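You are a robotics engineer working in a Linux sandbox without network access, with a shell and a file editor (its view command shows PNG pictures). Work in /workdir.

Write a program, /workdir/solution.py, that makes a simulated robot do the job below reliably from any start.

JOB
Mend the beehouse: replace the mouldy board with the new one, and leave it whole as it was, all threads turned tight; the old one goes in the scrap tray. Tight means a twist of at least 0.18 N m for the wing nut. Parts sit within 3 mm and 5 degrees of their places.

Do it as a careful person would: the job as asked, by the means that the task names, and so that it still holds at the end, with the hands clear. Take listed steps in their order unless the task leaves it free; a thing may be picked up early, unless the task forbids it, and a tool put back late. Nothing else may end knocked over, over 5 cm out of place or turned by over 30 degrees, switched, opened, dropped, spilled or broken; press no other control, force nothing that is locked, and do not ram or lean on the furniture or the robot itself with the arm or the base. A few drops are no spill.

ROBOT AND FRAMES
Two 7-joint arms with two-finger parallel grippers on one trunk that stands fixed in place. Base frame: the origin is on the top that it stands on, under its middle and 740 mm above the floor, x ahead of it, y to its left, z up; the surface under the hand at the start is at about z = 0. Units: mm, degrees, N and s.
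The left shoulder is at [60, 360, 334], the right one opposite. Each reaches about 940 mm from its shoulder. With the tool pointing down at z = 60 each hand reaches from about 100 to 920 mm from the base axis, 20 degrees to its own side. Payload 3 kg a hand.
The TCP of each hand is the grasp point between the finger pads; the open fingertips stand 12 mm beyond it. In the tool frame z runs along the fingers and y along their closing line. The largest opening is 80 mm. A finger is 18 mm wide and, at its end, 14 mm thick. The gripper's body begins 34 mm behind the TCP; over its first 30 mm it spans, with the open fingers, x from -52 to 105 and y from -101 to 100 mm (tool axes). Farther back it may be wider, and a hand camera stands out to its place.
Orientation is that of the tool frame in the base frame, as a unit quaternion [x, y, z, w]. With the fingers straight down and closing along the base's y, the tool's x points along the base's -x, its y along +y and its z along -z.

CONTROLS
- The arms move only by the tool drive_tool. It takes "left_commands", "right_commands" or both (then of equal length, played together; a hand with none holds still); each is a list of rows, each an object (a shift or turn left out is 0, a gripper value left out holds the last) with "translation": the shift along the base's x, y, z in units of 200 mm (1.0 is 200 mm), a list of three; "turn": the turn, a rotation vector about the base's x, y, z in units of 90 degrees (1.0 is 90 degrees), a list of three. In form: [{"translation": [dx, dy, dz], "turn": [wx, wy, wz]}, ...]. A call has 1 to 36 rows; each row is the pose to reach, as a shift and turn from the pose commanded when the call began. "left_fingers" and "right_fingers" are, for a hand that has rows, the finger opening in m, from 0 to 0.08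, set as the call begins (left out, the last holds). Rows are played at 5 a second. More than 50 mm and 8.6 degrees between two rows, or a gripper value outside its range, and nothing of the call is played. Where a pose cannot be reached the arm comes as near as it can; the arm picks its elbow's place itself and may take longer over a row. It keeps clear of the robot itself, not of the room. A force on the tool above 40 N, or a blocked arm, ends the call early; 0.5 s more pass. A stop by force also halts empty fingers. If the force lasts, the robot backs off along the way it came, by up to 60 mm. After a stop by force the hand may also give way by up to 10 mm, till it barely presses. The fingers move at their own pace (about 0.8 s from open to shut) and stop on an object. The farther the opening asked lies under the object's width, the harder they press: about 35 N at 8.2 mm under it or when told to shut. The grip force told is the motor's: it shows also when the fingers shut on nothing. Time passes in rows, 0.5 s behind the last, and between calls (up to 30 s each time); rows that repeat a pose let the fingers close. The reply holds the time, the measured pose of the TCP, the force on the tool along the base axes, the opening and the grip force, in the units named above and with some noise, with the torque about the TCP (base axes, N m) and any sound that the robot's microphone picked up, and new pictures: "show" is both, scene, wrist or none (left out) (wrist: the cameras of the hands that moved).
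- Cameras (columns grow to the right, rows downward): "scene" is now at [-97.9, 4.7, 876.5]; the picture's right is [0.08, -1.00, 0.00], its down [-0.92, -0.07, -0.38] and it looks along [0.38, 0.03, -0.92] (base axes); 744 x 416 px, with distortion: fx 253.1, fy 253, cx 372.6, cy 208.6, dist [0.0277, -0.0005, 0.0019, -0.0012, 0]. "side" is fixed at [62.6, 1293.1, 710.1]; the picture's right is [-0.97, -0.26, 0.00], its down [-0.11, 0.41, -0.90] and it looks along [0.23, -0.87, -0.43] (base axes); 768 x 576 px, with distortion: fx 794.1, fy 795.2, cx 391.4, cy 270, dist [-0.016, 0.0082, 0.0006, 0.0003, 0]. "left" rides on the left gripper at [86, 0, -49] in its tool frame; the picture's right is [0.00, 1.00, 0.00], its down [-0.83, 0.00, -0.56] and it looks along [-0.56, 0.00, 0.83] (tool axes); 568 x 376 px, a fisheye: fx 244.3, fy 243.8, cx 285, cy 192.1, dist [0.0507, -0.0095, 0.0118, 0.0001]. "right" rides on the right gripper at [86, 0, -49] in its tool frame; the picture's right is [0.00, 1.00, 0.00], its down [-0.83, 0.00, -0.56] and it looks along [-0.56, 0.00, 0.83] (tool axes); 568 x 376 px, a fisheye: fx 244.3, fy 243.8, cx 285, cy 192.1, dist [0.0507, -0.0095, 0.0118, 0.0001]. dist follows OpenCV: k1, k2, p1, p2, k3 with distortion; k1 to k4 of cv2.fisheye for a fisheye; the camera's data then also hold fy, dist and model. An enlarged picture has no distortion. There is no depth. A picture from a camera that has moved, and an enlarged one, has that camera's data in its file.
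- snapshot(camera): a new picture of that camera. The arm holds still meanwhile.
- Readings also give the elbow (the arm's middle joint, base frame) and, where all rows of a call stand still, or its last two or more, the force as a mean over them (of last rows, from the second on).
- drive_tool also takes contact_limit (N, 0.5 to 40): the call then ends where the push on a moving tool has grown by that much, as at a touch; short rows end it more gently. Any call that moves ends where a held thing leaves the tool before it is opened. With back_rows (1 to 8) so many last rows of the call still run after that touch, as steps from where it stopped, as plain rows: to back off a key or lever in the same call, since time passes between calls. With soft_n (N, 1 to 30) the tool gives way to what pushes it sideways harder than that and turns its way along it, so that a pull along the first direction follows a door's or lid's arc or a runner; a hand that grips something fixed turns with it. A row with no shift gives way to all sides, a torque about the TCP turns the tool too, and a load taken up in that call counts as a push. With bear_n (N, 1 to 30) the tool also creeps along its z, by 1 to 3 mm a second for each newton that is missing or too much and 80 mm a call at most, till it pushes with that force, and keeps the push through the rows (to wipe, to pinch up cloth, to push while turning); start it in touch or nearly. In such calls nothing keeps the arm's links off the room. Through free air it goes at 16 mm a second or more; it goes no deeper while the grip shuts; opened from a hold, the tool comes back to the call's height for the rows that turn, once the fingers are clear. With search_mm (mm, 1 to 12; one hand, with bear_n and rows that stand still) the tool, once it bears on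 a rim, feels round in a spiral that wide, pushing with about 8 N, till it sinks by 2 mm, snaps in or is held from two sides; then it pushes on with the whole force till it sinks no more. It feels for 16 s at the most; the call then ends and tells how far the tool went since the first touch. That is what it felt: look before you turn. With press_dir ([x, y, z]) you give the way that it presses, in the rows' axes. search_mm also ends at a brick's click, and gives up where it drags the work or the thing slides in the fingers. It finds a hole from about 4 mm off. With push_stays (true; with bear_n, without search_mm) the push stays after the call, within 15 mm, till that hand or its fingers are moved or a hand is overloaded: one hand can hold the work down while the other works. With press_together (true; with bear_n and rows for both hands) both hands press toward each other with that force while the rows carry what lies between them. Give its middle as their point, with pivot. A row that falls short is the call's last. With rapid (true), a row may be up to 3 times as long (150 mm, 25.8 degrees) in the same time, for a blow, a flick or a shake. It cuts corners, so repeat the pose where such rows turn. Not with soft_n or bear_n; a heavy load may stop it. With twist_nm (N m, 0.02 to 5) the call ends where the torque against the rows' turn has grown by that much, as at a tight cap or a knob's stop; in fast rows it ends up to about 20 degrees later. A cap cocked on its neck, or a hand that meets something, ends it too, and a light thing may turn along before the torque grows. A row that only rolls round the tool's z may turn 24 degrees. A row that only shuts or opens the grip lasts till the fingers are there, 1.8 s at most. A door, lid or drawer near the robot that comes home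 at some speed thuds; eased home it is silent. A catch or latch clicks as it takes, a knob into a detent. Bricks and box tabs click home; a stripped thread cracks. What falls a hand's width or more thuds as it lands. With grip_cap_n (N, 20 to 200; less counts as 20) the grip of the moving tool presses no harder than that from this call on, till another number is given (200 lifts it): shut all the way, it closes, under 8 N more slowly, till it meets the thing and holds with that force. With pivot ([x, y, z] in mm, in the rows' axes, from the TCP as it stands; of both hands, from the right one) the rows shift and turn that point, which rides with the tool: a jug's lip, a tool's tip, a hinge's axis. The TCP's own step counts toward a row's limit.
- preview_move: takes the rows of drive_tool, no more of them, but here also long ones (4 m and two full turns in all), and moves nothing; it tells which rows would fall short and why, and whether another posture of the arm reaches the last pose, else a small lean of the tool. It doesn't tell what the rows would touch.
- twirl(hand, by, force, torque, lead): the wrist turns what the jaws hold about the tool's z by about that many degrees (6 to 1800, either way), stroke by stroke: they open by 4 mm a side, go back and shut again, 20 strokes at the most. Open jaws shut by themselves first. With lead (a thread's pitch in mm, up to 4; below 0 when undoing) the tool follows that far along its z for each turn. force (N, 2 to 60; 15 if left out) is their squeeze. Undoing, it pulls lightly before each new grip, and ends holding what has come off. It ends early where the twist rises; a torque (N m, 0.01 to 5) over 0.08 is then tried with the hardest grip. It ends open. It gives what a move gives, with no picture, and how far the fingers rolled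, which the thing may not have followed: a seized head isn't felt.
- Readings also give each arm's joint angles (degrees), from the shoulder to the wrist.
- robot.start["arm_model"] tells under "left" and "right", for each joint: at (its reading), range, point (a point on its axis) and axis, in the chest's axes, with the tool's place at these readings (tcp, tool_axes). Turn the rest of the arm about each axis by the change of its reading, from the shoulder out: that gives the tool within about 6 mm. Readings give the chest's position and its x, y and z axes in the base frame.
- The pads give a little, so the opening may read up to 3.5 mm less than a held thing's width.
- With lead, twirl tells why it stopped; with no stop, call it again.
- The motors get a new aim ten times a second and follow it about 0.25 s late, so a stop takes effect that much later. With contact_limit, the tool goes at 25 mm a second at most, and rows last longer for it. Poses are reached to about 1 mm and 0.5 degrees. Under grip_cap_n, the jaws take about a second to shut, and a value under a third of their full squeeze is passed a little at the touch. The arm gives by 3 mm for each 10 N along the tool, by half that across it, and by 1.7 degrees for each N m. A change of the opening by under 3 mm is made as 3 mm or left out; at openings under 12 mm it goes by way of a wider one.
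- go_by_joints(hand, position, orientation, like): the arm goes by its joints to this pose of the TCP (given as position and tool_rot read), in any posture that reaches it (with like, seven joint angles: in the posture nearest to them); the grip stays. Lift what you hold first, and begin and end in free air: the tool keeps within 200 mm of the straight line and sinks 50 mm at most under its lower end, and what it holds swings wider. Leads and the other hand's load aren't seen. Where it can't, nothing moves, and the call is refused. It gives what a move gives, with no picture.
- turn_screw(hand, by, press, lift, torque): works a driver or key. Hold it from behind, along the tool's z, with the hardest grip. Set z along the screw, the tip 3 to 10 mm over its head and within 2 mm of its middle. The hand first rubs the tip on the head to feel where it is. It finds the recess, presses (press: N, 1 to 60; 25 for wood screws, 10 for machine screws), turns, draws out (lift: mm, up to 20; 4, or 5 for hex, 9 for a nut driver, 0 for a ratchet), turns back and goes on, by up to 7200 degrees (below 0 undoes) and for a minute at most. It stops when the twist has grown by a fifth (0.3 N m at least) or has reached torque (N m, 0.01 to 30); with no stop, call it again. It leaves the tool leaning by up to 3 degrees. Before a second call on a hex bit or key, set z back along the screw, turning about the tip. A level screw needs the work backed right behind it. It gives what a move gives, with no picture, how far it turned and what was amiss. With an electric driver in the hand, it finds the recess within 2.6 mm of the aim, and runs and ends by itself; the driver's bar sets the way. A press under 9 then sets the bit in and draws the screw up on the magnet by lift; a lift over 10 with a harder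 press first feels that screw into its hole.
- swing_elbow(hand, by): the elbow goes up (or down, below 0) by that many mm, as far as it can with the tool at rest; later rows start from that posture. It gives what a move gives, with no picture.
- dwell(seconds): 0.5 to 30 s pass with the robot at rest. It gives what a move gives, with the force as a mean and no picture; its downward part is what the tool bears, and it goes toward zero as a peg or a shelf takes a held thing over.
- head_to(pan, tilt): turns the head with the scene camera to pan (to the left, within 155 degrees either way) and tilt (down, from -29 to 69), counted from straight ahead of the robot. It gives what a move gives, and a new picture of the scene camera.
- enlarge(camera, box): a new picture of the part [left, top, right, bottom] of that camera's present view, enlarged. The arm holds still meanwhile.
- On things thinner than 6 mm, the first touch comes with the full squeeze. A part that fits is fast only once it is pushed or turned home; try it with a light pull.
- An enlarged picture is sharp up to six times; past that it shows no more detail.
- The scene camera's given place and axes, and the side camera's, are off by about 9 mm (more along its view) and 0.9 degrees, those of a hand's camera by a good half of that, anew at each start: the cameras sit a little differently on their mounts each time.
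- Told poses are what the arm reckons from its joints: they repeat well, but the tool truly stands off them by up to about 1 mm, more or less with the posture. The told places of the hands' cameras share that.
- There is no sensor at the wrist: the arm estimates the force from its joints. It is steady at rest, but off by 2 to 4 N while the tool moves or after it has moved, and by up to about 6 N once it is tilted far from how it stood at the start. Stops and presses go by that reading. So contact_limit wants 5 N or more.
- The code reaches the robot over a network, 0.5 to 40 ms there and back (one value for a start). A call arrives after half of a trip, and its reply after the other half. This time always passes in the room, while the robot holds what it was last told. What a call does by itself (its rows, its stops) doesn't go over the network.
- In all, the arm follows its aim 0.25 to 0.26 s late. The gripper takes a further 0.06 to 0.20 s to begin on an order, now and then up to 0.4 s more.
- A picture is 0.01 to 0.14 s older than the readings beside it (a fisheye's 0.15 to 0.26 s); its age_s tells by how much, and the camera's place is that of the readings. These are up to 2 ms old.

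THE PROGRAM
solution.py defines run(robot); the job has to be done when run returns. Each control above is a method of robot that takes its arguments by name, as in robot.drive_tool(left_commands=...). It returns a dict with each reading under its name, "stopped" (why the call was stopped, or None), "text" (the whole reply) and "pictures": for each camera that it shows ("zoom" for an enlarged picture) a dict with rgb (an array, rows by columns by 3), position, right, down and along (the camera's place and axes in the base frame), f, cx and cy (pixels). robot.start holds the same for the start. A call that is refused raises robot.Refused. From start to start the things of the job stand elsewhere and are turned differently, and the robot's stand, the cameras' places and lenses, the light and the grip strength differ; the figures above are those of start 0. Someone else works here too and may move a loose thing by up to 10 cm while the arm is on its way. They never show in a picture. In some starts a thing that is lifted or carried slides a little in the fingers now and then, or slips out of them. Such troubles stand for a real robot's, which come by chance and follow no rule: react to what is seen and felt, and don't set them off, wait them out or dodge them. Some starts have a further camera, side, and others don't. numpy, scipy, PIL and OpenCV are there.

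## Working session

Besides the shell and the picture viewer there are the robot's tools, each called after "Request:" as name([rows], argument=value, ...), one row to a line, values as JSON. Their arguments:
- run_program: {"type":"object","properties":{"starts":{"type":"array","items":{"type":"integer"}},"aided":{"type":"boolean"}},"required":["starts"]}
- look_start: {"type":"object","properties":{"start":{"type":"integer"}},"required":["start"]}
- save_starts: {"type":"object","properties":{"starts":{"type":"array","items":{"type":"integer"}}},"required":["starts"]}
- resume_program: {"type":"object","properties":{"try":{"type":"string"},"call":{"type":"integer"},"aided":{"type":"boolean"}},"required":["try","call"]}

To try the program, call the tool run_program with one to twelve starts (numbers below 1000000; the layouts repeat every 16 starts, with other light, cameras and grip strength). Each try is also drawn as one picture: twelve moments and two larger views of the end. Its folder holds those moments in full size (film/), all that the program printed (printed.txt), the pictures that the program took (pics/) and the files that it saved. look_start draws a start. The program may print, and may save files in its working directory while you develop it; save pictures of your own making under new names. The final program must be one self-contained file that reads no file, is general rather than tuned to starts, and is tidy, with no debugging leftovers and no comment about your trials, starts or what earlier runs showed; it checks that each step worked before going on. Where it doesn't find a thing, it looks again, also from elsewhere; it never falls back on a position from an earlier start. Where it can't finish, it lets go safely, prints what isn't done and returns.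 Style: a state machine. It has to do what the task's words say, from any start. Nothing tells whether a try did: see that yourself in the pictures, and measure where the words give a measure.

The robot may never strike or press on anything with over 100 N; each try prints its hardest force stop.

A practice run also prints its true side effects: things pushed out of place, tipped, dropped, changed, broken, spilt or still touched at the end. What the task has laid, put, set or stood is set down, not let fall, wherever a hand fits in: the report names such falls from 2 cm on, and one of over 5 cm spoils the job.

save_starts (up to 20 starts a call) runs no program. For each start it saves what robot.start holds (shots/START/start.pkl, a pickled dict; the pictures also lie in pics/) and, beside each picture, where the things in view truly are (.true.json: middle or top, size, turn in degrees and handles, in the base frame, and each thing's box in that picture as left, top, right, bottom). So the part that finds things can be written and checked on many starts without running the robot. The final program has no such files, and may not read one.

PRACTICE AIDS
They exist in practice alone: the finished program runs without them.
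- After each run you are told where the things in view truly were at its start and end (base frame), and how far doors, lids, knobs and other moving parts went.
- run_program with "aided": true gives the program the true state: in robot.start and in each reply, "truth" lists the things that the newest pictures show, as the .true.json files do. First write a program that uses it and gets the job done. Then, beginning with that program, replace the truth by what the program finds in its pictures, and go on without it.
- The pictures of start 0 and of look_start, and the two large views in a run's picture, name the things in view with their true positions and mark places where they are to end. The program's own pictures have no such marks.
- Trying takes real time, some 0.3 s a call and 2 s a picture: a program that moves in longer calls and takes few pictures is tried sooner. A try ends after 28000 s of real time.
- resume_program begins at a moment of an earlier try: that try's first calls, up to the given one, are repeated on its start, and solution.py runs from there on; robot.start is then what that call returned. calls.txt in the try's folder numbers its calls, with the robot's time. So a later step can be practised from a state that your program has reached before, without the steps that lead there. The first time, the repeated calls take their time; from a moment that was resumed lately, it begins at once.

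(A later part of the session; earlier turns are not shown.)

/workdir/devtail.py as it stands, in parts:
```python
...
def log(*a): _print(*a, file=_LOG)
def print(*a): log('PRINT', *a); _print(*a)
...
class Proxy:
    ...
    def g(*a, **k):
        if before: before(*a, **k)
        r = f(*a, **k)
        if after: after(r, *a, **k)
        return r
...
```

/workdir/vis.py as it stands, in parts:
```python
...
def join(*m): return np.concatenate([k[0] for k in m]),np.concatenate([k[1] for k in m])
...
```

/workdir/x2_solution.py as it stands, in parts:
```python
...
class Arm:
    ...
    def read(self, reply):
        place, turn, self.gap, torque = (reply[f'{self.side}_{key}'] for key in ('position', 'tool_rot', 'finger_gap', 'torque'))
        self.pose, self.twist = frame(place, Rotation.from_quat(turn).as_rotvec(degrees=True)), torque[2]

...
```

```bash
cd /workdir; tail -12 runs/019_start1/log.txt | cut -c1-420; echo;  sed -n "/== restack/,\$p" runs/019_start9/log.txt | grep -v "look\|  end" | cut -c1-250; grep -n "^==" runs/019_start11/log.txt | tr '\n' ' '
```

```text
#49 101.9 r n6 [189.7 169.2 168.4] -146 F[-5 -2 2] T-0.05 g14.2 j[26 21 50 127 -24 42 -121]  
#50 102.8 r n2 [190.0 168.8 171.5] -147 F[-0 0 1] T-0.01 g14.2 j[26 20 51 127 -24 42 -121]  
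   fast False 154.34
#51 104.2 r n6 [190.5 169.6 192.8] -147 F[1 1 1] T0.02 g14.2 j[24 17 53 127 -20 44 -123]  right hand out of reach, approached as far as the arm can: row 4 (row 4: the arm would meet the other arm; short by 7.0 mm and 0.0 degrees)
PRINT Mishap: the right hand was left short of its aim
== recover at call 51
#52 104.9 r n5 [190.4 169.5 192.7] -147 F[1 1 1] T0.02 g14.2 j[24 17 53 127 -20 44 -123]  right hand out of reach, approached as far as the arm can: row 1 (row 1: the arm would meet the other arm; short by 12.0 mm and 0.0 degrees)
PRINT Mishap: the right hand was left short of its aim
== recover at call 52
#53 105.7 r n5 [190.5 169.6 192.7] -147 F[1 1 1] T0.02 g14.2 j[24 17 53 127 -20 44 -123]  right hand out of reach, approached as far as the arm can: row 1 (row 1: the arm would meet the other arm; short by 12.0 mm and 0.0 degrees)
PRINT Mishap: the right hand was left short of its aim
PRINT Not done.

== restack at call 177
> drag new board
#180 334.9 r n23 [164.5 209.5 72.2] 122 F[0 -0 1] T0.03 g0.0 j[29 46 51 117 -53 44 -9]  
   track new board True 0.85 [104.7 194.6 0.0 -177.8] err[0.7 -0.4 0.0 0.2] tilt0
> drag new board
#184 339.4 r n3 [157.3 210.9 73.4] 122 F[1 0 1] T-0.05 g0.0 j[30 45 51 117 -52 44 -8]  
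   track new board True 0.88 [104.5 194.9 0.0 -177.7] err[0.5 -0.1 0.0 0.3] tilt0
#186 341.4 r n3 [156.6 211.0 41.8] 122 F[1 -0 1] T0.12 g0.0 j[32 49 49 115 -56 43 -6]  
#187 342.9 r n5 [156.1 210.9 28.3] 122 F[1 -0 3] T0.25 g0.0 j[33 51 47 114 -58 42 -6] row 5 (right changed by as much as was asked; the  
#188 350.7 r n36 [235.4 234.0 28.1] 122 F[-3 1 4] T-0.04 g0.0 j[30 54 46 106 -55 45 -16]  
#189 355.0 r n19 [275.7 241.2 28.2] 122 F[-3 -3 9] T0.06 g0.0 j[29 56 45 101 -53 47 -21]  
#190 356.8 r n6 [276.4 240.8 86.7] 122 F[1 0 0] T0.02 g0.0 j[25 51 51 104 -50 51 -23]  
> find new board
#192 359.3 r n9 [237.7 273.1 330.2] 74 F[0 2 1] T0.05 g79.6 j[37 37 53 79 -26 88 15]  
   track new board True 0.76 [215.2 227.3 0.0 -0.2] err[9.2 -0.7 0.0 179.8] tilt0
> seize right new board 
#196 363.2 r n12 [203.1 227.4 58.6] -0 F[0 -0 1] T0.12 g68.5 j[46 39 30 113 -32 37 98]  
   track new board True 0.7 [206.0 227.2 0.0 179.6] err[0.0 -0.8 0.0 -0.4] tilt0
   preview right hand would fall short: row 4, 10, 11, 12, 13, 14, 15, 16, 17, 18, 19, 20, 21, 22, 23, 24, 25, 26, 27, 28, 29, 30, 31, 32 (row 4: the arm would meet the other arm; short by 7.0 mm and 0.0 degrees; another posture of the arm reaches th
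   preview right hand would fall short: row 4, 9, 10, 11, 12, 13, 14, 15, 16, 17, 18, 19, 20, 21, 22, 23, 24, 25, 26, 27, 28, 29, 30, 31, 32, 33 (row 4: the arm would meet the other arm; short by 7.0 mm and 0.0 degrees; another posture of the arm rea
   preview right hand would fall short: row 4, 5, 6, 7, 8, 9, 10, 11, 12, 13, 14, 15, 16, 17, 18, 19, 20, 21, 22, 23, 24 (row 4: the arm would meet the robot's body; short by 1.0 mm and 10.0 degrees; another posture of the arm reaches the last pose)
PRINT Mishap: the right hand cannot get at the new board
== recover at call 200
#201 367.5 r n15 [203.3 227.7 223.2] -0 F[-0 0 -0] T-0.01 g79.6 j[39 21 40 113 -18 52 89]  right hand out of reach, approached as far as the arm can: row 13 (row 13: the arm would meet the other arm; short by 7.0 mm and 0.0 degrees)
PRINT Mishap: the right hand was left short of its aim
== recover at call 201
#202 368.4 r n4 [203.2 227.8 223.0] -0 F[-0 0 -0] T0.00 g79.6 j[39 21 40 113 -18 52 89]  right hand out of reach, approached as far as the arm can: row 2 (row 2: the arm would meet the other arm; short by 7.0 mm and 0.0 degrees)
PRINT Mishap: the right hand was left short of its aim
PRINT Not done.
1:== survey at call 0 22:== fetch at call 11 53:== unscrew at call 32 105:== unscrew at call 78 160:== unscrew at call 125 161:== unstack at call 125 184:== unstack at call 140 214:== unstack at call 158 244:== unstack at call 176 251:== scrap at call 179 282:== restack at call 197 312:== restack at call 216 343:== restack at call 236 373:== restack at call 255 402:== restack at call 274 403:== fasten at call 274 589:== fasten at call 439 730:== fasten at call 565 731:== square at call 565 774:== inspect at call 601 
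```

```bash
cd /workdir && cat > t22.py <<'E'
import sys,re
for r in sys.argv[1:]:
    L=open(f'/workdir/runs/{r}/log.txt').read().split('== fasten')[1:]
    for part in L[:2]:
        print('\n'+r); acc=0; last=None; out=[]
        for l in part.split('\n'):
            m=re.match(r'#(\d+) (\S+) r n(\d+) \[(\S+) (\S+) (\S+)\] (\S+) F\[(.*?)\] T(\S+) g(\S+)',l)
            if m:
                yaw=float(m[7]); g=float(m[10]); d=0 if last is None else (last-yaw+90)%360-90; last=yaw
                if g<20 and float(m[6])<172: acc+=d; out.append(f'{acc:.0f}:{m[9]}' + (f'/z{m[6]}/{m[8].split()[2]}' if int(m[3])>3 else ''))
                elif g>20: out.append('|')
            elif 'track beehouse' in l: out.append('H'+l.split()[7].rstrip(']'))
            elif any(k in l for k in ('fast','lower','rod ','PRINT')): out.append('<'+l.strip()+'>')
        print(' '.join(out))
E
python t22.py 019_start11 019_start15
```

```text
019_start11
| | | 0:-0.10 0:-0.14/z59.2/1 H0.2 <rod [-0.8 -0.9] 0.95> 0:-0.09/z167.7/0 <lower -0.8> | | | | 0:-0.08 0:-0.08 154:-0.12/z168.1/3 | 334:-0.19/z166.7/-0 | 514:-0.13/z166.4/0 | 540:-0.09 540:-0.11 540:-0.05 540:-0.07 <fast True 153.0> 694:-0.18/z166.3/-4 | 873:-0.04/z166.4/-1 | 1053:-0.17/z165.5/1 | 1234:-0.14/z165.1/0 | 1415:-0.20/z165.2/0 | 1596:-0.23/z164.5/-0 | 1777:-0.18/z163.9/1 | 1958:-0.13/z163.1/-2 | 1984:-0.13 1996:-0.15 2008:-0.17 2020:-0.15 2032:-0.14 2044:-0.21 2056:-0.15 2068:-0.10 2080:-0.10 2092:-0.08 2104:-0.11 2116:-0.08 2128:-0.09 | 2140:-0.09 2152:-0.06 2164:-0.08 2176:-0.06 2188:0.03 H-0.1 2193:0.10 2198:0.04 2203:-0.01 2208:0.13 2213:0.16 2213:0.15 2214:0.00 2214:0.05 2215:0.05 2215:0.07 H0.2 2220:0.18 2220:0.14 2221:0.13 2222:0.10 2222:0.13 2223:0.19 H-0.0 2228:0.08 2233:0.03 2238:0.08 2243:0.07 2248:0.16 2248:0.20 2249:0.21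 2249:0.18 2250:0.14 2250:0.16 H-0.2 2255:0.23 2255:0.23 2256:0.15 2257:0.19 2257:0.15 2258:0.09 H-0.2 2263:0.02 2268:0.04 2273:-0.07 2278:-0.16 2283:-0.14 2288:0.04 2293:0.03 2297:-0.01 2303:0.05 2307:0.15 2308:0.15 2308:0.20 2309:0.11 2310:0.13 2310:0.10 H-0.3 2315:0.11 | 2320:0.15 2321:0.17 2321:0.16 2321:0.19 2322:0.14 2323:0.15 H-0.4 2327:0.17 2328:0.13 2329:0.19 2329:0.16 2330:0.11 2330:0.14 H-0.5 2335:0.16 2336:0.20 2336:0.18 2336:0.18 2337:0.11 2338:0.19 H-0.5 2342:0.12 2348:0.17 2348:0.19 2348:0.08 2349:0.10 2350:0.15 2350:0.10 H-0.6 2354:0.84 2354:0.86 2355:0.88 2356:0.70 2356:0.66 2356:0.70 H-2.9 | <PRINT The near wing nut bears 0.92 N m.>

019_start11
| | | 0:-0.07 0:-0.10/z59.3/-0 H-2.9 <rod [0.8 1. ] 0.95> 0:-0.11/z167.0/0 <lower -1.4> | | | | 0:-0.16 0:-0.16 159:-0.20/z167.8/4 | 340:-0.10/z166.6/0 | 521:-0.19/z166.0/2 | 543:-0.30 543:-0.32 543:-0.27 543:-0.27 <fast True 153.0> 702:-0.05/z165.3/-4 | 882:-0.19/z166.3/0 | 1063:-0.20/z166.1/-0 | 1244:-0.14/z165.1/0 | 1425:-0.14/z164.8/-1 | 1605:-0.22/z163.7/-1 | 1785:-0.21/z163.7/-0 | 1966:-0.10/z162.9/1 | 1988:-0.13 2000:-0.04 2012:-0.21 2024:-0.21 2035:-0.17 2048:-0.13 2060:-0.15 2072:-0.17 2083:-0.17 2095:-0.25 2108:-0.20 2120:-0.20 2132:-0.23 2143:-0.14 | 2156:-0.12 2168:-0.15 2180:-0.30 2192:-0.21 2204:-0.22 2215:-0.20 2228:-0.17 2239:-0.18 2251:-0.17 2263:-0.18 2275:-0.11 2287:-0.04 2299:-0.08 2312:-0.18 2324:-0.15 | 2336:0.00 2348:-0.10 2360:0.07 H-3.3 2365:0.04 2370:-0.04 2375:0.03 2380:0.04 2385:0.12 2390:-0.06 2395:0.02 2400:0.07 2405:0.07 2410:0.16 2411:0.06 2411:0.13 2412:0.10 2412:-0.04 2412:0.11 H-3.3 2417:0.18 2418:0.08 2418:0.07 2419:0.16 2419:0.09 2420:0.02 H-3.5 2425:0.19 2425:0.11 2426:0.01 2426:0.25 2427:0.25 2427:0.26 H-3.7 2432:0.16 2433:0.25 2433:0.30 2434:0.42 2434:0.32 2435:0.42 H-3.8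 | <PRINT The far wing nut bears 0.49 N m.>

019_start15
| | | 0:-0.11 0:-0.14/z58.8/0 H-0.4 <rod [-0.   0.2] 0.92> 0:-0.01/z167.3/3 <lower -1.2> | | | | -1:0.07 -1:0.07 157:-0.15/z167.6/3 | 338:-0.25/z166.9/1 | 519:-0.23/z166.4/2 | 543:0.03 543:0.02 543:0.05 543:0.02 <fast True 153.0> 700:0.04/z165.7/0 | 881:-0.09/z166.1/1 | 1062:0.03/z166.2/3 | 1243:-0.08/z165.4/1 | 1423:0.00/z164.8/1 | 1604:-0.12/z164.1/1 | 1785:0.06/z164.1/2 | 1966:-0.09/z163.2/1 | 1988:-0.25 2001:0.05 2013:0.15 2025:0.00 2036:-0.05 2049:-0.06 2061:-0.11 2072:-0.06 2085:-0.07 2096:-0.20 2108:-0.24 2121:-0.09 2132:-0.01 2144:-0.16 | 2157:-0.11 2169:-0.21 2180:-0.15 2192:-0.10 2204:-0.11 2217:-0.01 2228:0.10 2240:0.01 2252:-0.13 2264:-0.20 2276:0.00 2288:0.04 2300:0.04 2312:0.13 2324:0.23 H-0.4 | 2329:0.32 2330:0.31 2330:0.33 2330:0.22 2331:0.23 2331:0.31 H-0.1 2337:0.35 2337:0.33 2337:0.34 2338:0.29 2339:0.38 2339:0.27 H-0.1 2344:0.34 2344:0.34 2345:0.32 2345:0.36 2346:0.34 2347:0.34 H-0.1 | <PRINT The near wing nut bears 0.37 N m.>

019_start15
| | | 0:0.08 0:0.00/z58.5/2 H-0.1 <rod [2.5 0.3] 0.89> 0:-0.08/z171.1/-0 0:-0.09 <lower -1.4> | | | | 0:0.03 0:0.03 165:-0.03/z168.3/6 | 346:-0.04/z166.8/1 | 527:-0.07/z166.3/0 | 542:-0.15 542:-0.13 542:-0.12 542:-0.14 <fast True 153.0> 708:-0.17/z166.2/-2 | 887:0.14/z167.4/5 | 1068:0.03/z165.8/1 | 1249:0.15/z165.4/2 | 1429:-0.03/z164.9/3 | 1610:-0.04/z163.9/1 | 1791:-0.10/z164.0/-1 | 1972:-0.05/z163.1/2 | 1985:-0.15 1996:-0.03 2008:-0.02 2021:-0.13 2032:-0.20 2045:-0.06 2057:-0.19 2069:0.01 2081:-0.08 2093:-0.17 2105:-0.11 2117:-0.01 2128:-0.08 2141:-0.04 2152:-0.04 | 2165:-0.09 2177:0.04 2188:-0.15 2201:-0.09 2213:0.11 2224:0.36 H-0.5 2225:0.33 2226:0.28 2226:0.26 2226:0.25 2227:0.23 H-0.4 2232:-0.02 2237:-0.04 2242:-0.15 2247:-0.15 2252:-0.09 2257:-0.10 2262:-0.17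 2267:0.07 2272:0.06 2277:0.06 2282:-0.04 2287:0.04 2292:0.02 2297:0.01 2302:0.15 2307:0.08 2312:-0.02 2317:0.06 2322:0.07 2327:0.05 2332:0.25 | 2336:0.04 2342:0.16 2347:0.11 2352:0.15 2356:-0.06 2362:0.28 2362:0.35 2363:0.26 2363:0.27 2364:0.25 2364:0.23 H-0.8 2369:0.29 2369:0.26 2370:0.28 2371:0.37 2371:0.35 2372:0.22 H-0.9 2377:0.33 2377:0.13 2378:0.23 2378:0.22 2378:0.12 2379:0.26 H-1.0 2384:0.15 2389:-0.03 2394:0.29 2395:0.29 2395:0.25 2396:0.37 2396:0.24 2396:0.31 H-0.8 2401:0.30 2402:0.24 2402:0.16 2403:0.19 2404:0.16 2404:0.33 H-0.6 2409:0.22 2414:0.19 2419:0.32 2419:0.30 2420:0.21 2420:0.34 2421:0.17 2421:0.25 H-0.9 2426:0.39 2427:0.48 2427:0.30 2428:0.27 2428:0.25 2429:0.24 H-1.1 2434:0.31 2434:0.24 2435:0.31 2435:0.38 2436:0.27 2436:0.45 H-1.2 | <PRINT The far wing nut bears 0.38 N m.>
```

```bash
cd /workdir && for s in 11 6 15; do sed -n "/== square/,/== inspect/p" runs/019_start$s/log.txt | grep -E "track|g2[0-9]\.|==" | sed 's/ j\[.*//' | cut -c1-110; grep -m2 "track beehouse" runs/019_start$s/log.txt|tail -1; done; grep -il "crack\|sound\|thud\|click" runs/019*/log.txt; grep -B4 -A7 "T0.84" runs/019_start11/log.txt | sed 's/ j\[.*//'; grep -h "lower\|rod" runs/019_start{6,11,15}/log.txt | tr -s ' \n' ' '
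```

```text
== square at call 565
   track beehouse True 0.87 [288.2 217.0 0.0 -3.0] err[0.2 0.0 -70.0 0.0] tilt0
   track beehouse True 0.85 [288.9 217.2 0.0 -3.0] err[0.9 0.2 -70.0 -0.0] tilt0
#574 892.4 r n2 [288.7 217.0 149.2] -3 F[0 0 0] T0.10 g23.4
#575 893.9 r n5 [287.0 219.0 149.1] -1 F[3 -1 -1] T-0.63 g23.4
   track beehouse True 0.82 [286.4 218.9 0.0 -1.3] err[0.4 -0.1 -70.0 -0.3] tilt0
   track beehouse True 0.79 [287.1 219.1 0.0 -1.3] err[1.1 0.1 -70.0 -0.3] tilt0
#586 904.6 r n2 [286.7 219.1 150.2] -1 F[-1 -0 -1] T-0.40 g23.4
#587 906.0 r n4 [286.7 219.1 150.2] -1 F[3 -0 -0] T-0.44 g23.4
   track beehouse True 0.81 [286.7 218.9 0.0 -1.2] err[0.7 -0.1 -70.0 -0.2] tilt0
   track beehouse True 0.84 [287.5 218.9 0.0 -1.2] err[1.5 -0.1 -70.0 -0.2] tilt0
#598 918.1 r n2 [287.3 219.4 150.4] -1 F[0 -1 0] T0.03 g23.4
#599 919.4 r n4 [287.1 219.9 150.4] -1 F[4 -2 1] T-0.35 g23.4
== inspect at call 601
   track beehouse True 0.81 [284.9 220.3 0.0 0.1] err[-0.1 0.3 -70.0 0.1] tilt0
== square at call 523
   track beehouse True 0.8 [288.0 120.2 0.0 -0.5] err[1.0 0.2 -70.0 0.5] tilt0
   track beehouse True 0.89 [288.0 120.4 0.0 -0.6] err[1.0 0.4 -70.0 0.4] tilt0
#532 821.4 r n2 [288.0 120.9 149.9] -0 F[-1 1 0] T0.23 g23.6
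#533 822.7 r n4 [287.5 120.6 149.9] -0 F[6 1 0] T0.26 g23.6
   track beehouse True 0.81 [286.7 119.7 0.0 -0.5] err[-0.3 -0.3 -70.0 0.5] tilt0
== inspect at call 538
   track beehouse True 0.77 [285.1 120.0 0.0 -0.0] err[0.1 -0.0 -70.0 -0.0] tilt0
== square at call 555
   track beehouse True 0.68 [285.5 116.6 0.0 -1.3] err[-0.5 -1.4 -70.0 -0.3] tilt0
   track beehouse True 0.7 [286.0 117.2 0.0 -1.1] err[-0.0 -0.8 -70.0 -0.1] tilt0
#564 875.5 r n2 [285.7 117.3 149.8] -1 F[-2 2 1] T0.08 g23.5
#565 876.9 r n4 [285.7 117.4 149.8] -1 F[-2 -5 2] T-0.07 g23.5
   track beehouse True 0.69 [285.0 116.7 0.0 -1.2] err[-1.0 -1.3 -70.0 0.8] tilt0
   track beehouse True 0.71 [285.7 117.3 0.0 -1.1] err[-0.3 -0.7 -70.0 0.9] tilt0
#576 888.5 r n2 [286.2 117.4 149.7] -1 F[-0 2 2] T0.11 g23.5
#577 889.6 r n3 [286.2 117.5 149.7] -1 F[-0 -4 3] T-0.07 g23.5
   track beehouse True 0.74 [285.8 116.7 0.0 -1.4] err[-0.2 -1.3 -70.0 0.6] tilt0
   track beehouse True 0.73 [285.7 117.5 0.0 -1.1] err[-0.3 -0.5 -70.0 0.9] tilt0
#588 900.9 r n2 [285.7 117.6 149.2] -1 F[0 1 1] T-0.31 g23.5
#589 902.1 r n3 [285.6 117.7 149.2] -1 F[1 -6 2] T-0.48 g23.5
== inspect at call 591
   track beehouse True 0.71 [285.0 119.1 0.0 -0.4] err[0.0 -0.9 -70.0 -0.4] tilt0
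#428 695.4 r n2 [241.4 219.1 164.2] 174 F[-0 -1 4] T0.15 g13.1
#429 696.3 r n2 [241.4 219.1 164.2] 174 F[-0 -1 4] T0.10 g13.1
   look 73 #430
   track beehouse True 0.62 [286.5 218.7 0.0 -0.6] err[0.5 -0.3 -70.0 -0.6] tilt0
#431 697.7 r n2 [241.2 219.2 164.2] 170 F[0 -0 3] T0.84 g13.7
#432 698.7 r n2 [241.0 219.4 164.2] 170 F[-0 -1 4] T0.86 g13.7
#433 699.6 r n2 [240.8 219.3 164.2] 169 F[0 -1 4] T0.88 g13.9
#434 700.5 r n2 [241.0 219.6 164.2] 168 F[0 2 2] T0.70 g13.9
#435 701.5 r n2 [241.0 219.6 164.2] 168 F[0 2 3] T0.66 g13.9
#436 702.4 r n2 [241.2 219.2 164.2] 168 F[-0 -1 3] T0.70 g13.9
   look 74 #437
   track beehouse True 0.6 [286.3 216.9 0.0 -2.9] err[0.3 -0.1 -70.0 0.1] tilt0
 lower -2.8 lower -2.3 lower 0.4 lower 0.7 lower 0.9 lower 0.5 lower 0.7 lower 0.6 lower 0.9 lower 43.7 lower 0.3 rod [ 0.4 -1.3] 0.92 lower -1.2 rod [-2.6 0. ] 0.68 lower -1.2 lower 0.7 lower -1.9 lower -2.4 lower 0.7 lower 0.7 lower 0.7 lower 0.5 lower 0.6 lower 0.5 lower 0.6 lower 0.3 rod [-0.8 -0.9] 0.95 lower -0.8 rod [0.8 1. ] 0.95 lower -1.4 lower 0.9 lower -2.4 lower -2.2 lower 0.2 lower 0.5 lower 0.2 lower 0.6 lower 1.7 lower 0.4 lower 0.5 lower -0.1 rod [-0. 0.2] 0.92 lower -1.2 rod [2.5 0.3] 0.89 lower -1.4 
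```

```bash
cd /workdir && ls && wc -l src/*.py && cat build.py sub.py
```

```text
__pycache__
build.py
cal.pkl
core.py
dev.py
devtail.py
exp1.py
fing.pkl
mont.py
mounts.pkl
off.py
pics
runs
shots
solution.py
src
start0
sub.py
sumry.py
t1.py
t10.py
t11.py
t12.py
t13.py
t14.py
t15.py
t16.py
t17.py
t18.py
t19.py
t2.py
t20.py
t21.py
t22.py
t3.py
t4.py
t5.py
t6.py
t7.py
t8.py
t9.py
tq.py
v
vis.py
x1.py
x2.py
x2_solution.py
  145 src/a_geometry.py
  142 src/b_vision.py
  231 src/c_things.py
  127 src/d_arms.py
  156 src/e_bench.py
  332 src/f_hands.py
   90 src/g_nuts.py
  162 src/h_job.py
 1385 total
import glob,sys
src='\n\n'.join(open(f).read() for f in sorted(glob.glob('/workdir/src/[a-h]_*.py')))
a=dict(x.split('=') for x in sys.argv[1:] if '=' in x)
if 'final' not in sys.argv: src+=f"\nRESUME={a.get('resume')!r}\nSTOP={a.get('stop')!r}\nLIMIT={a.get('limit',3)}\n"+open('/workdir/devtail.py').read()
if 'exp' in a: src+=open(a['exp']).read()
open('/workdir/solution.py','w').write(src); compile(src,'solution.py','exec'); print(src.count('\n'),'lines')
def sub(f,a,b):
    f=f if '/' in f or f.endswith('.py') else __import__('glob').glob(f'/workdir/src/{f}_*.py')[0]
    s=open(f).read(); assert s.count(a)==1,(f,a,s.count(a)); open(f,'w').write(s.replace(a,b))
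def between(f,a,b,new):
    f=f if '/' in f or f.endswith('.py') else __import__('glob').glob(f'/workdir/src/{f}_*.py')[0]
    s=open(f).read(); i=s.index(a); j=s.index(b,i+1) if b else len(s); open(f,'w').write(s[:i]+new+s[j:])
```

```bash
cd /workdir && cat src/a_geometry.py src/b_vision.py
```

```text
from functools import cache, partial
from itertools import islice

import cv2
import numpy as np
from scipy.spatial import cKDTree
from scipy.spatial.transform import Rotation

# ---------------------------------------------------------------- geometry
# Poses are 4 x 4 matrices; lengths are in mm and angles in degrees.

inv = np.linalg.inv
norm = np.linalg.norm


def frame(place=(0, 0, 0), turn=(0, 0, 0)):
    pose = np.eye(4)
    pose[:3, :3] = cv2.Rodrigues(np.radians(np.array(turn, float)))[0]
    pose[:3, 3] = place
    return pose


def flat(x=0, y=0, z=0, yaw=0):
    return frame((x, y, z), (0, 0, yaw))


def nudge(v):
    return frame(v[:3], v[3:6])


def raised(pose, by):
    return flat(z=by) @ pose


def at_height(pose, z):
    return raised(pose, z - pose[2, 3])


def carry(pose, points):
    return np.asarray(points, float) @ pose[:3, :3].T + pose[:3, 3]


def turn_of(pose):
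    return Rotation.from_matrix(pose[:3, :3]).as_rotvec(degrees=True)


def heading(pose):
    return np.degrees(np.arctan2(-pose[0, 1], pose[1, 1]))


def wrap(angle, period=360):
    return (angle + period / 2) % period - period / 2


def apart(a, b):
    return norm(a[:2, 3] - b[:2, 3])


def differ(a, b):
    """How far two poses differ, in mm and in degrees."""
    return norm(a[:3, 3] - b[:3, 3]), norm(turn_of(inv(a) @ b))


def close(a, b, mm, degrees):
    shift, turn = differ(a, b)
    return shift <= mm and turn <= degrees


def grip(x=0, y=0, z=0, yaw=0, lean=0):
    """Tool pointing down. At yaw 0 its camera is on the -x side; a positive lean lifts the camera's side."""
    return flat(x, y, z, yaw) @ frame(turn=(0, 180 + lean, 0))


def steps(limit, step):
    return np.arange(-limit, limit + 1e-6, step)


def grid(*axes):
    return np.stack(np.meshgrid(*axes, indexing='ij'), -1).reshape(-1, len(axes)).astype(float)


def block(x, y, z, pose=np.eye(4)):
    """A box as (pose of its middle, half sizes), from its ranges along the axes of `pose`."""
    ranges = np.array([r if np.ndim(r) else (-r, r) for r in (x, y, z)], float)
    return pose @ frame(ranges.mean(1)), np.ptp(ranges, axis=1) / 2


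def moved(pose, blocks):
    return [(pose @ middle, half) for middle, half in blocks]


def distance(blocks, points):
    """Distance of each point from the nearest of the boxes."""
    gaps = [norm(np.maximum(np.abs((points - m[:3, 3]) @ m[:3, :3]) - half, 0), axis=1) for m, half in blocks]
    return np.min(gaps, axis=0)


def hidden(blocks, eye, points):
    """Which points lie behind one of the boxes, seen from `eye`."""
    behind = np.zeros(len(points), bool)
    for middle, half in blocks:
        start = (eye - middle[:3, 3]) @ middle[:3, :3]
        ray = (points - eye) @ middle[:3, :3] + 1e-9
        near, far = (-(half - .3) - start) / ray, (half - .3 - start) / ray
        enter, leave = np.minimum(near, far).max(1), np.maximum(near, far).min(1)
        behind |= (enter < leave) & (enter < 1) & (enter > 0)
    return behind


def lines(ends, step=4.0):
    """Points along straight edges, as rows of place and direction."""
    rows = []
    for a, b in np.array(ends, float):
        count = max(2, round(norm(b - a) / step))
        share = (np.arange(count)[:, None] + .5) / count
        rows.append(np.hstack([a + share * (b - a), np.tile((b - a) / norm(b - a), (count, 1))]))
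    return np.vstack(rows)


def circle(x, y, z, radius, count=12):
    angle = np.arange(count) * 2 * np.pi / count
    c, s, zero = np.cos(angle), np.sin(angle), np.zeros(count)
    return np.stack([x + radius * c, y + radius * s, z + zero, -s, c, zero], 1)


def outline(x, y, z, step=4.0, corner=0):
    ends = [((s * x, corner - y, z), (s * x, y - corner, z)) for s in (1, -1)]
    return lines(ends + [((corner - x, s * y, z), (x - corner, s * y, z)) for s in (1, -1)], step)


def mirrored(edges, axis):
    flip = np.ones(6)
    flip[[axis, axis + 3]] = -1
    return np.vstack([edges, edges * flip])


def carried(pose, edges):
    return np.hstack([carry(pose, edges[:, :3]), edges[:, 3:] @ pose[:3, :3].T])


def flanks(x, radius, low, high, eye, step=2.0):
    """The two contour lines of an upright cylinder, seen from `eye`."""
    towards = np.array([eye[0] - x, eye[1]])
    side = radius * np.array([-towards[1], towards[0]]) / (norm(towards) + 1e-9)
    return lines([((x + u, v, low), (x + u, v, high)) for u, v in (side, -side)], step)
# ---------------------------------------------------------------- pictures

CAMERA = frame((86, 0, -49), (0, -34.2, 0)) @ flat(yaw=90)
DIRECTIONS = 12


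class View:
    """One picture of a hand camera, with the pose of the tool and of the camera."""

    def __init__(self, picture, place, gap, mount):
        self.picture, self.gap = picture, gap
        axes = np.stack([picture['right'], picture['down'], picture['along']], 1)
        self.tool = frame(place)
        self.tool[:3, :3] = Rotation.from_matrix(axes @ CAMERA[:3, :3].T).as_matrix()
        self.set_mount(mount)
        rgb = picture['rgb'].astype(np.float32) / 255
        self.image = cv2.GaussianBlur(np.sqrt(rgb + .02), (0, 0), .7)
        self.logs = np.log(cv2.GaussianBlur(rgb, (0, 0), 1.0) + .012)
        self.ridges = {}

    def set_mount(self, mount):
        self.camera = self.tool @ mount
        self.eye = self.camera[:3, 3]

    def pixels(self, points, camera=None):
        camera = self.camera if camera is None else camera
        p = self.picture
        x, y, z = np.moveaxis((points - camera[:3, 3]) @ camera[:3, :3], -1, 0)
        if p.get('model') == 'fisheye':
            radius = np.hypot(x, y) + 1e-9
            angle = np.minimum(np.arctan2(radius, z), 1.6)
            scale = angle * np.polyval([*p['dist'][3::-1], 1], angle * angle) / radius
        else:
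            scale = 1 / np.maximum(z, 1e-3)
        return np.stack([p['cx'] + p['f'] * scale * x, p['cy'] + p.get('fy', p['f']) * scale * y], -1)

    def frames(self, uv):
        """Which pixels lie inside the picture and its lens circle."""
        height, width = self.image.shape[:2]
        inside = (uv > 3).all(-1) & (uv < (width - 4, height - 4)).all(-1)
        if self.picture.get('model') == 'fisheye':
            inside &= norm(uv - (self.picture['cx'], self.picture['cy']), axis=-1) < 272
        return inside

    def sees(self, points, blocks):
        return self.frames(self.pixels(points)) & ~hidden(blocks, self.eye, points)

    def sample(self, image, uv):
        """Values of `image` (rows, columns, ...) at the nearest pixels."""
        height, width = image.shape[:2]
        return image[np.clip(uv[..., 1] + .5, 0, height - 1).astype(int), np.clip(uv[..., 0] + .5, 0, width - 1).astype(int)]

    def normals(self, edges, camera=None):
        uv = self.pixels(edges[:, :3], camera)
        along = self.pixels(edges[:, :3] + .1 * edges[:, 3:], camera) - uv
        return uv, along[:, ::-1] * (1, -1) / (norm(along, axis=1)[:, None] + 1e-9)

    def edge_map(self, blur):
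        """How clearly there is an edge across each of a few directions, 0 to 1, per pixel."""
        if blur not in self.ridges:
            dx, dy = (cv2.Scharr(self.image, -1, *order, scale=1 / 16) for order in ((1, 0), (0, 1)))
            angles = np.arange(DIRECTIONS) * np.pi / DIRECTIONS
            slope = np.stack([norm(dx * np.float32(np.cos(a)) + dy * np.float32(np.sin(a)), axis=2) for a in angles], -1)
            slope = np.maximum(slope - np.roll(slope, DIRECTIONS // 2, -1) - .006, 0)
            self.ridges[blur] = cv2.GaussianBlur(slope / (slope + .05), (0, 0), blur)
        return self.ridges[blur]

    def support(self, edges, shifts, blur, camera=None):
        """Mean edge strength under the model, for each shift of it."""
        normal = self.normals(edges, camera)[1]
        way = np.round(np.arctan2(normal[:, 1], normal[:, 0]) * DIRECTIONS / np.pi).astype(int) % DIRECTIONS
        strength = self.edge_map(blur)
        uv = self.pixels(edges[:, :3] + shifts[:, None], camera)
        uv = np.clip(uv + .5, 0, (strength.shape[1] - 1, strength.shape[0] - 1)).astype(int)
        return strength[uv[..., 1], uv[..., 0], way].mean(1)

    def nearest_edges(self, edges, reach, camera=None):
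        """For each model point the best picture edge within `reach` pixels: place, normal and weight."""
        uv, normal = self.normals(edges, camera)
        offsets = steps(reach + 1, .5)
        spots = (uv[:, None, None] + offsets[:, None, None] * normal[:, None, None]
                 + steps(1.5, 1.5)[:, None] * (normal[:, ::-1] * (-1, 1))[:, None, None])
        spots = spots.astype(np.float32).reshape(len(uv), -1, 2)
        profile = cv2.remap(self.image, spots, None, cv2.INTER_CUBIC, borderMode=cv2.BORDER_REPLICATE)
        profile = profile.reshape(len(uv), -1, 3, 3).mean(2)
        slope = norm(profile[:, 2:] - profile[:, :-2], axis=2)
        before, here, after, offsets = slope[:, :-2], slope[:, 1:-1], slope[:, 2:], offsets[2:-2]
        merit = np.sqrt(here) * ((here >= before) & (here > after)) * np.exp(-.7 * (offsets / reach) ** 2)
        best = np.arange(len(uv)), merit.argmax(1)
        bend = np.minimum(before[best] - 2 * here[best] + after[best], -1e-9)
        offset = offsets[best[1]] + np.clip(.25 * (before[best] - after[best]) / bend, -.5, .5)
        weight = (merit[best] > 0) * self.frames(uv) * np.clip((here[best] - .008) / .03, 0, 1)
        return uv + offset[:, None] * normal, normal, weight


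def fit_edges(model, spread, reaches):
    """Fits parameters, each with a prior `spread` about zero, to the picture edges.

    model(x) lists (view, camera pose, edges). Returns x and the share of edge points that were met.
    """
    x = np.zeros(len(spread))
    prior = np.diag(1 / np.square(spread, dtype=float))
    for reach in reaches:
        found = [view.nearest_edges(edges, reach, camera) for view, camera, edges in model(x)]
        weight = np.concatenate([f[2] for f in found])

        def misses(y):
            return np.concatenate([((view.pixels(edges[:, :3], camera) - uv) * normal).sum(1)
                                   for (view, camera, edges), (uv, normal, _) in zip(model(y), found)])

        miss = misses(x)
        slopes = np.stack([(misses(x + .01 * e) - miss) / .01 for e in np.eye(len(x))], 1)
        for tolerance in (reach / 2, reach / 3, reach / 4):
            trust = weight / (1 + (miss / tolerance) ** 2)
            step = -np.linalg.solve(slopes.T * trust @ slopes + prior, slopes.T @ (trust * miss) + prior @ x)
            x, miss = x + step, miss + slopes @ step
    return x, np.mean((np.abs(miss) < .8) & (weight > .25))


# Edges of one finger (tool axes, y from the pad's face) and of the hand's body, as the hand camera sees them.
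FINGER_EDGES = lines([((10.8, 8.1, 6.1), (10.8, 8.1, -6.2)), ((10.6, 13, 6), (10.6, 13.1, -6.3)),
                      ((10.7, 14.5, -7.4), (12.1, 23.1, -22.3)), ((10.9, 24.9, -24.4), (10.8, 24.9, -31)),
                      ((10, 6.8, -7.3), (-4.5, 6.8, -7.4)), ((-7.3, 7.7, -8.2), (-8.2, 13.1, -17.3)),
                      ((-7.3, 1.4, -6.5), (-7.4, 5.9, -6.5)), ((8, 2.1, 9.8), (8.9, 11, 9.4))], 1.2)
BODY_EDGE = lines([((15.1, -60, -34.9), (15.1, 60, -34.9))], 8)
MOUNT_SPREAD = [6, 6, 6, .4, .4, .4]


def finger_edges(view):
    fingers = mirrored(carried(flat(y=view.gap / 2), FINGER_EDGES), 1)
    return carried(view.tool, np.vstack([fingers, BODY_EDGE]))


def mount_from_fingers(view):
    """Where the camera truly sits on the hand, and the share of finger edges that agree with it."""
    edges, shift = finger_edges(view), np.zeros(3)
    for limit, step, blur in ((15, 1.5, 4), (2, .5, 1.5)):
        shifts = shift + grid(*[steps(limit, step)] * 3)
        shift = shifts[view.support(edges, -shifts @ view.tool[:3, :3].T, blur, view.tool @ CAMERA).argmax()]
    rough = frame(shift) @ CAMERA
    x, share = fit_edges(lambda x: [(view, view.tool @ rough @ nudge(x), edges)], MOUNT_SPREAD, (5, 3, 2, 2))
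    return rough @ nudge(x), share
```

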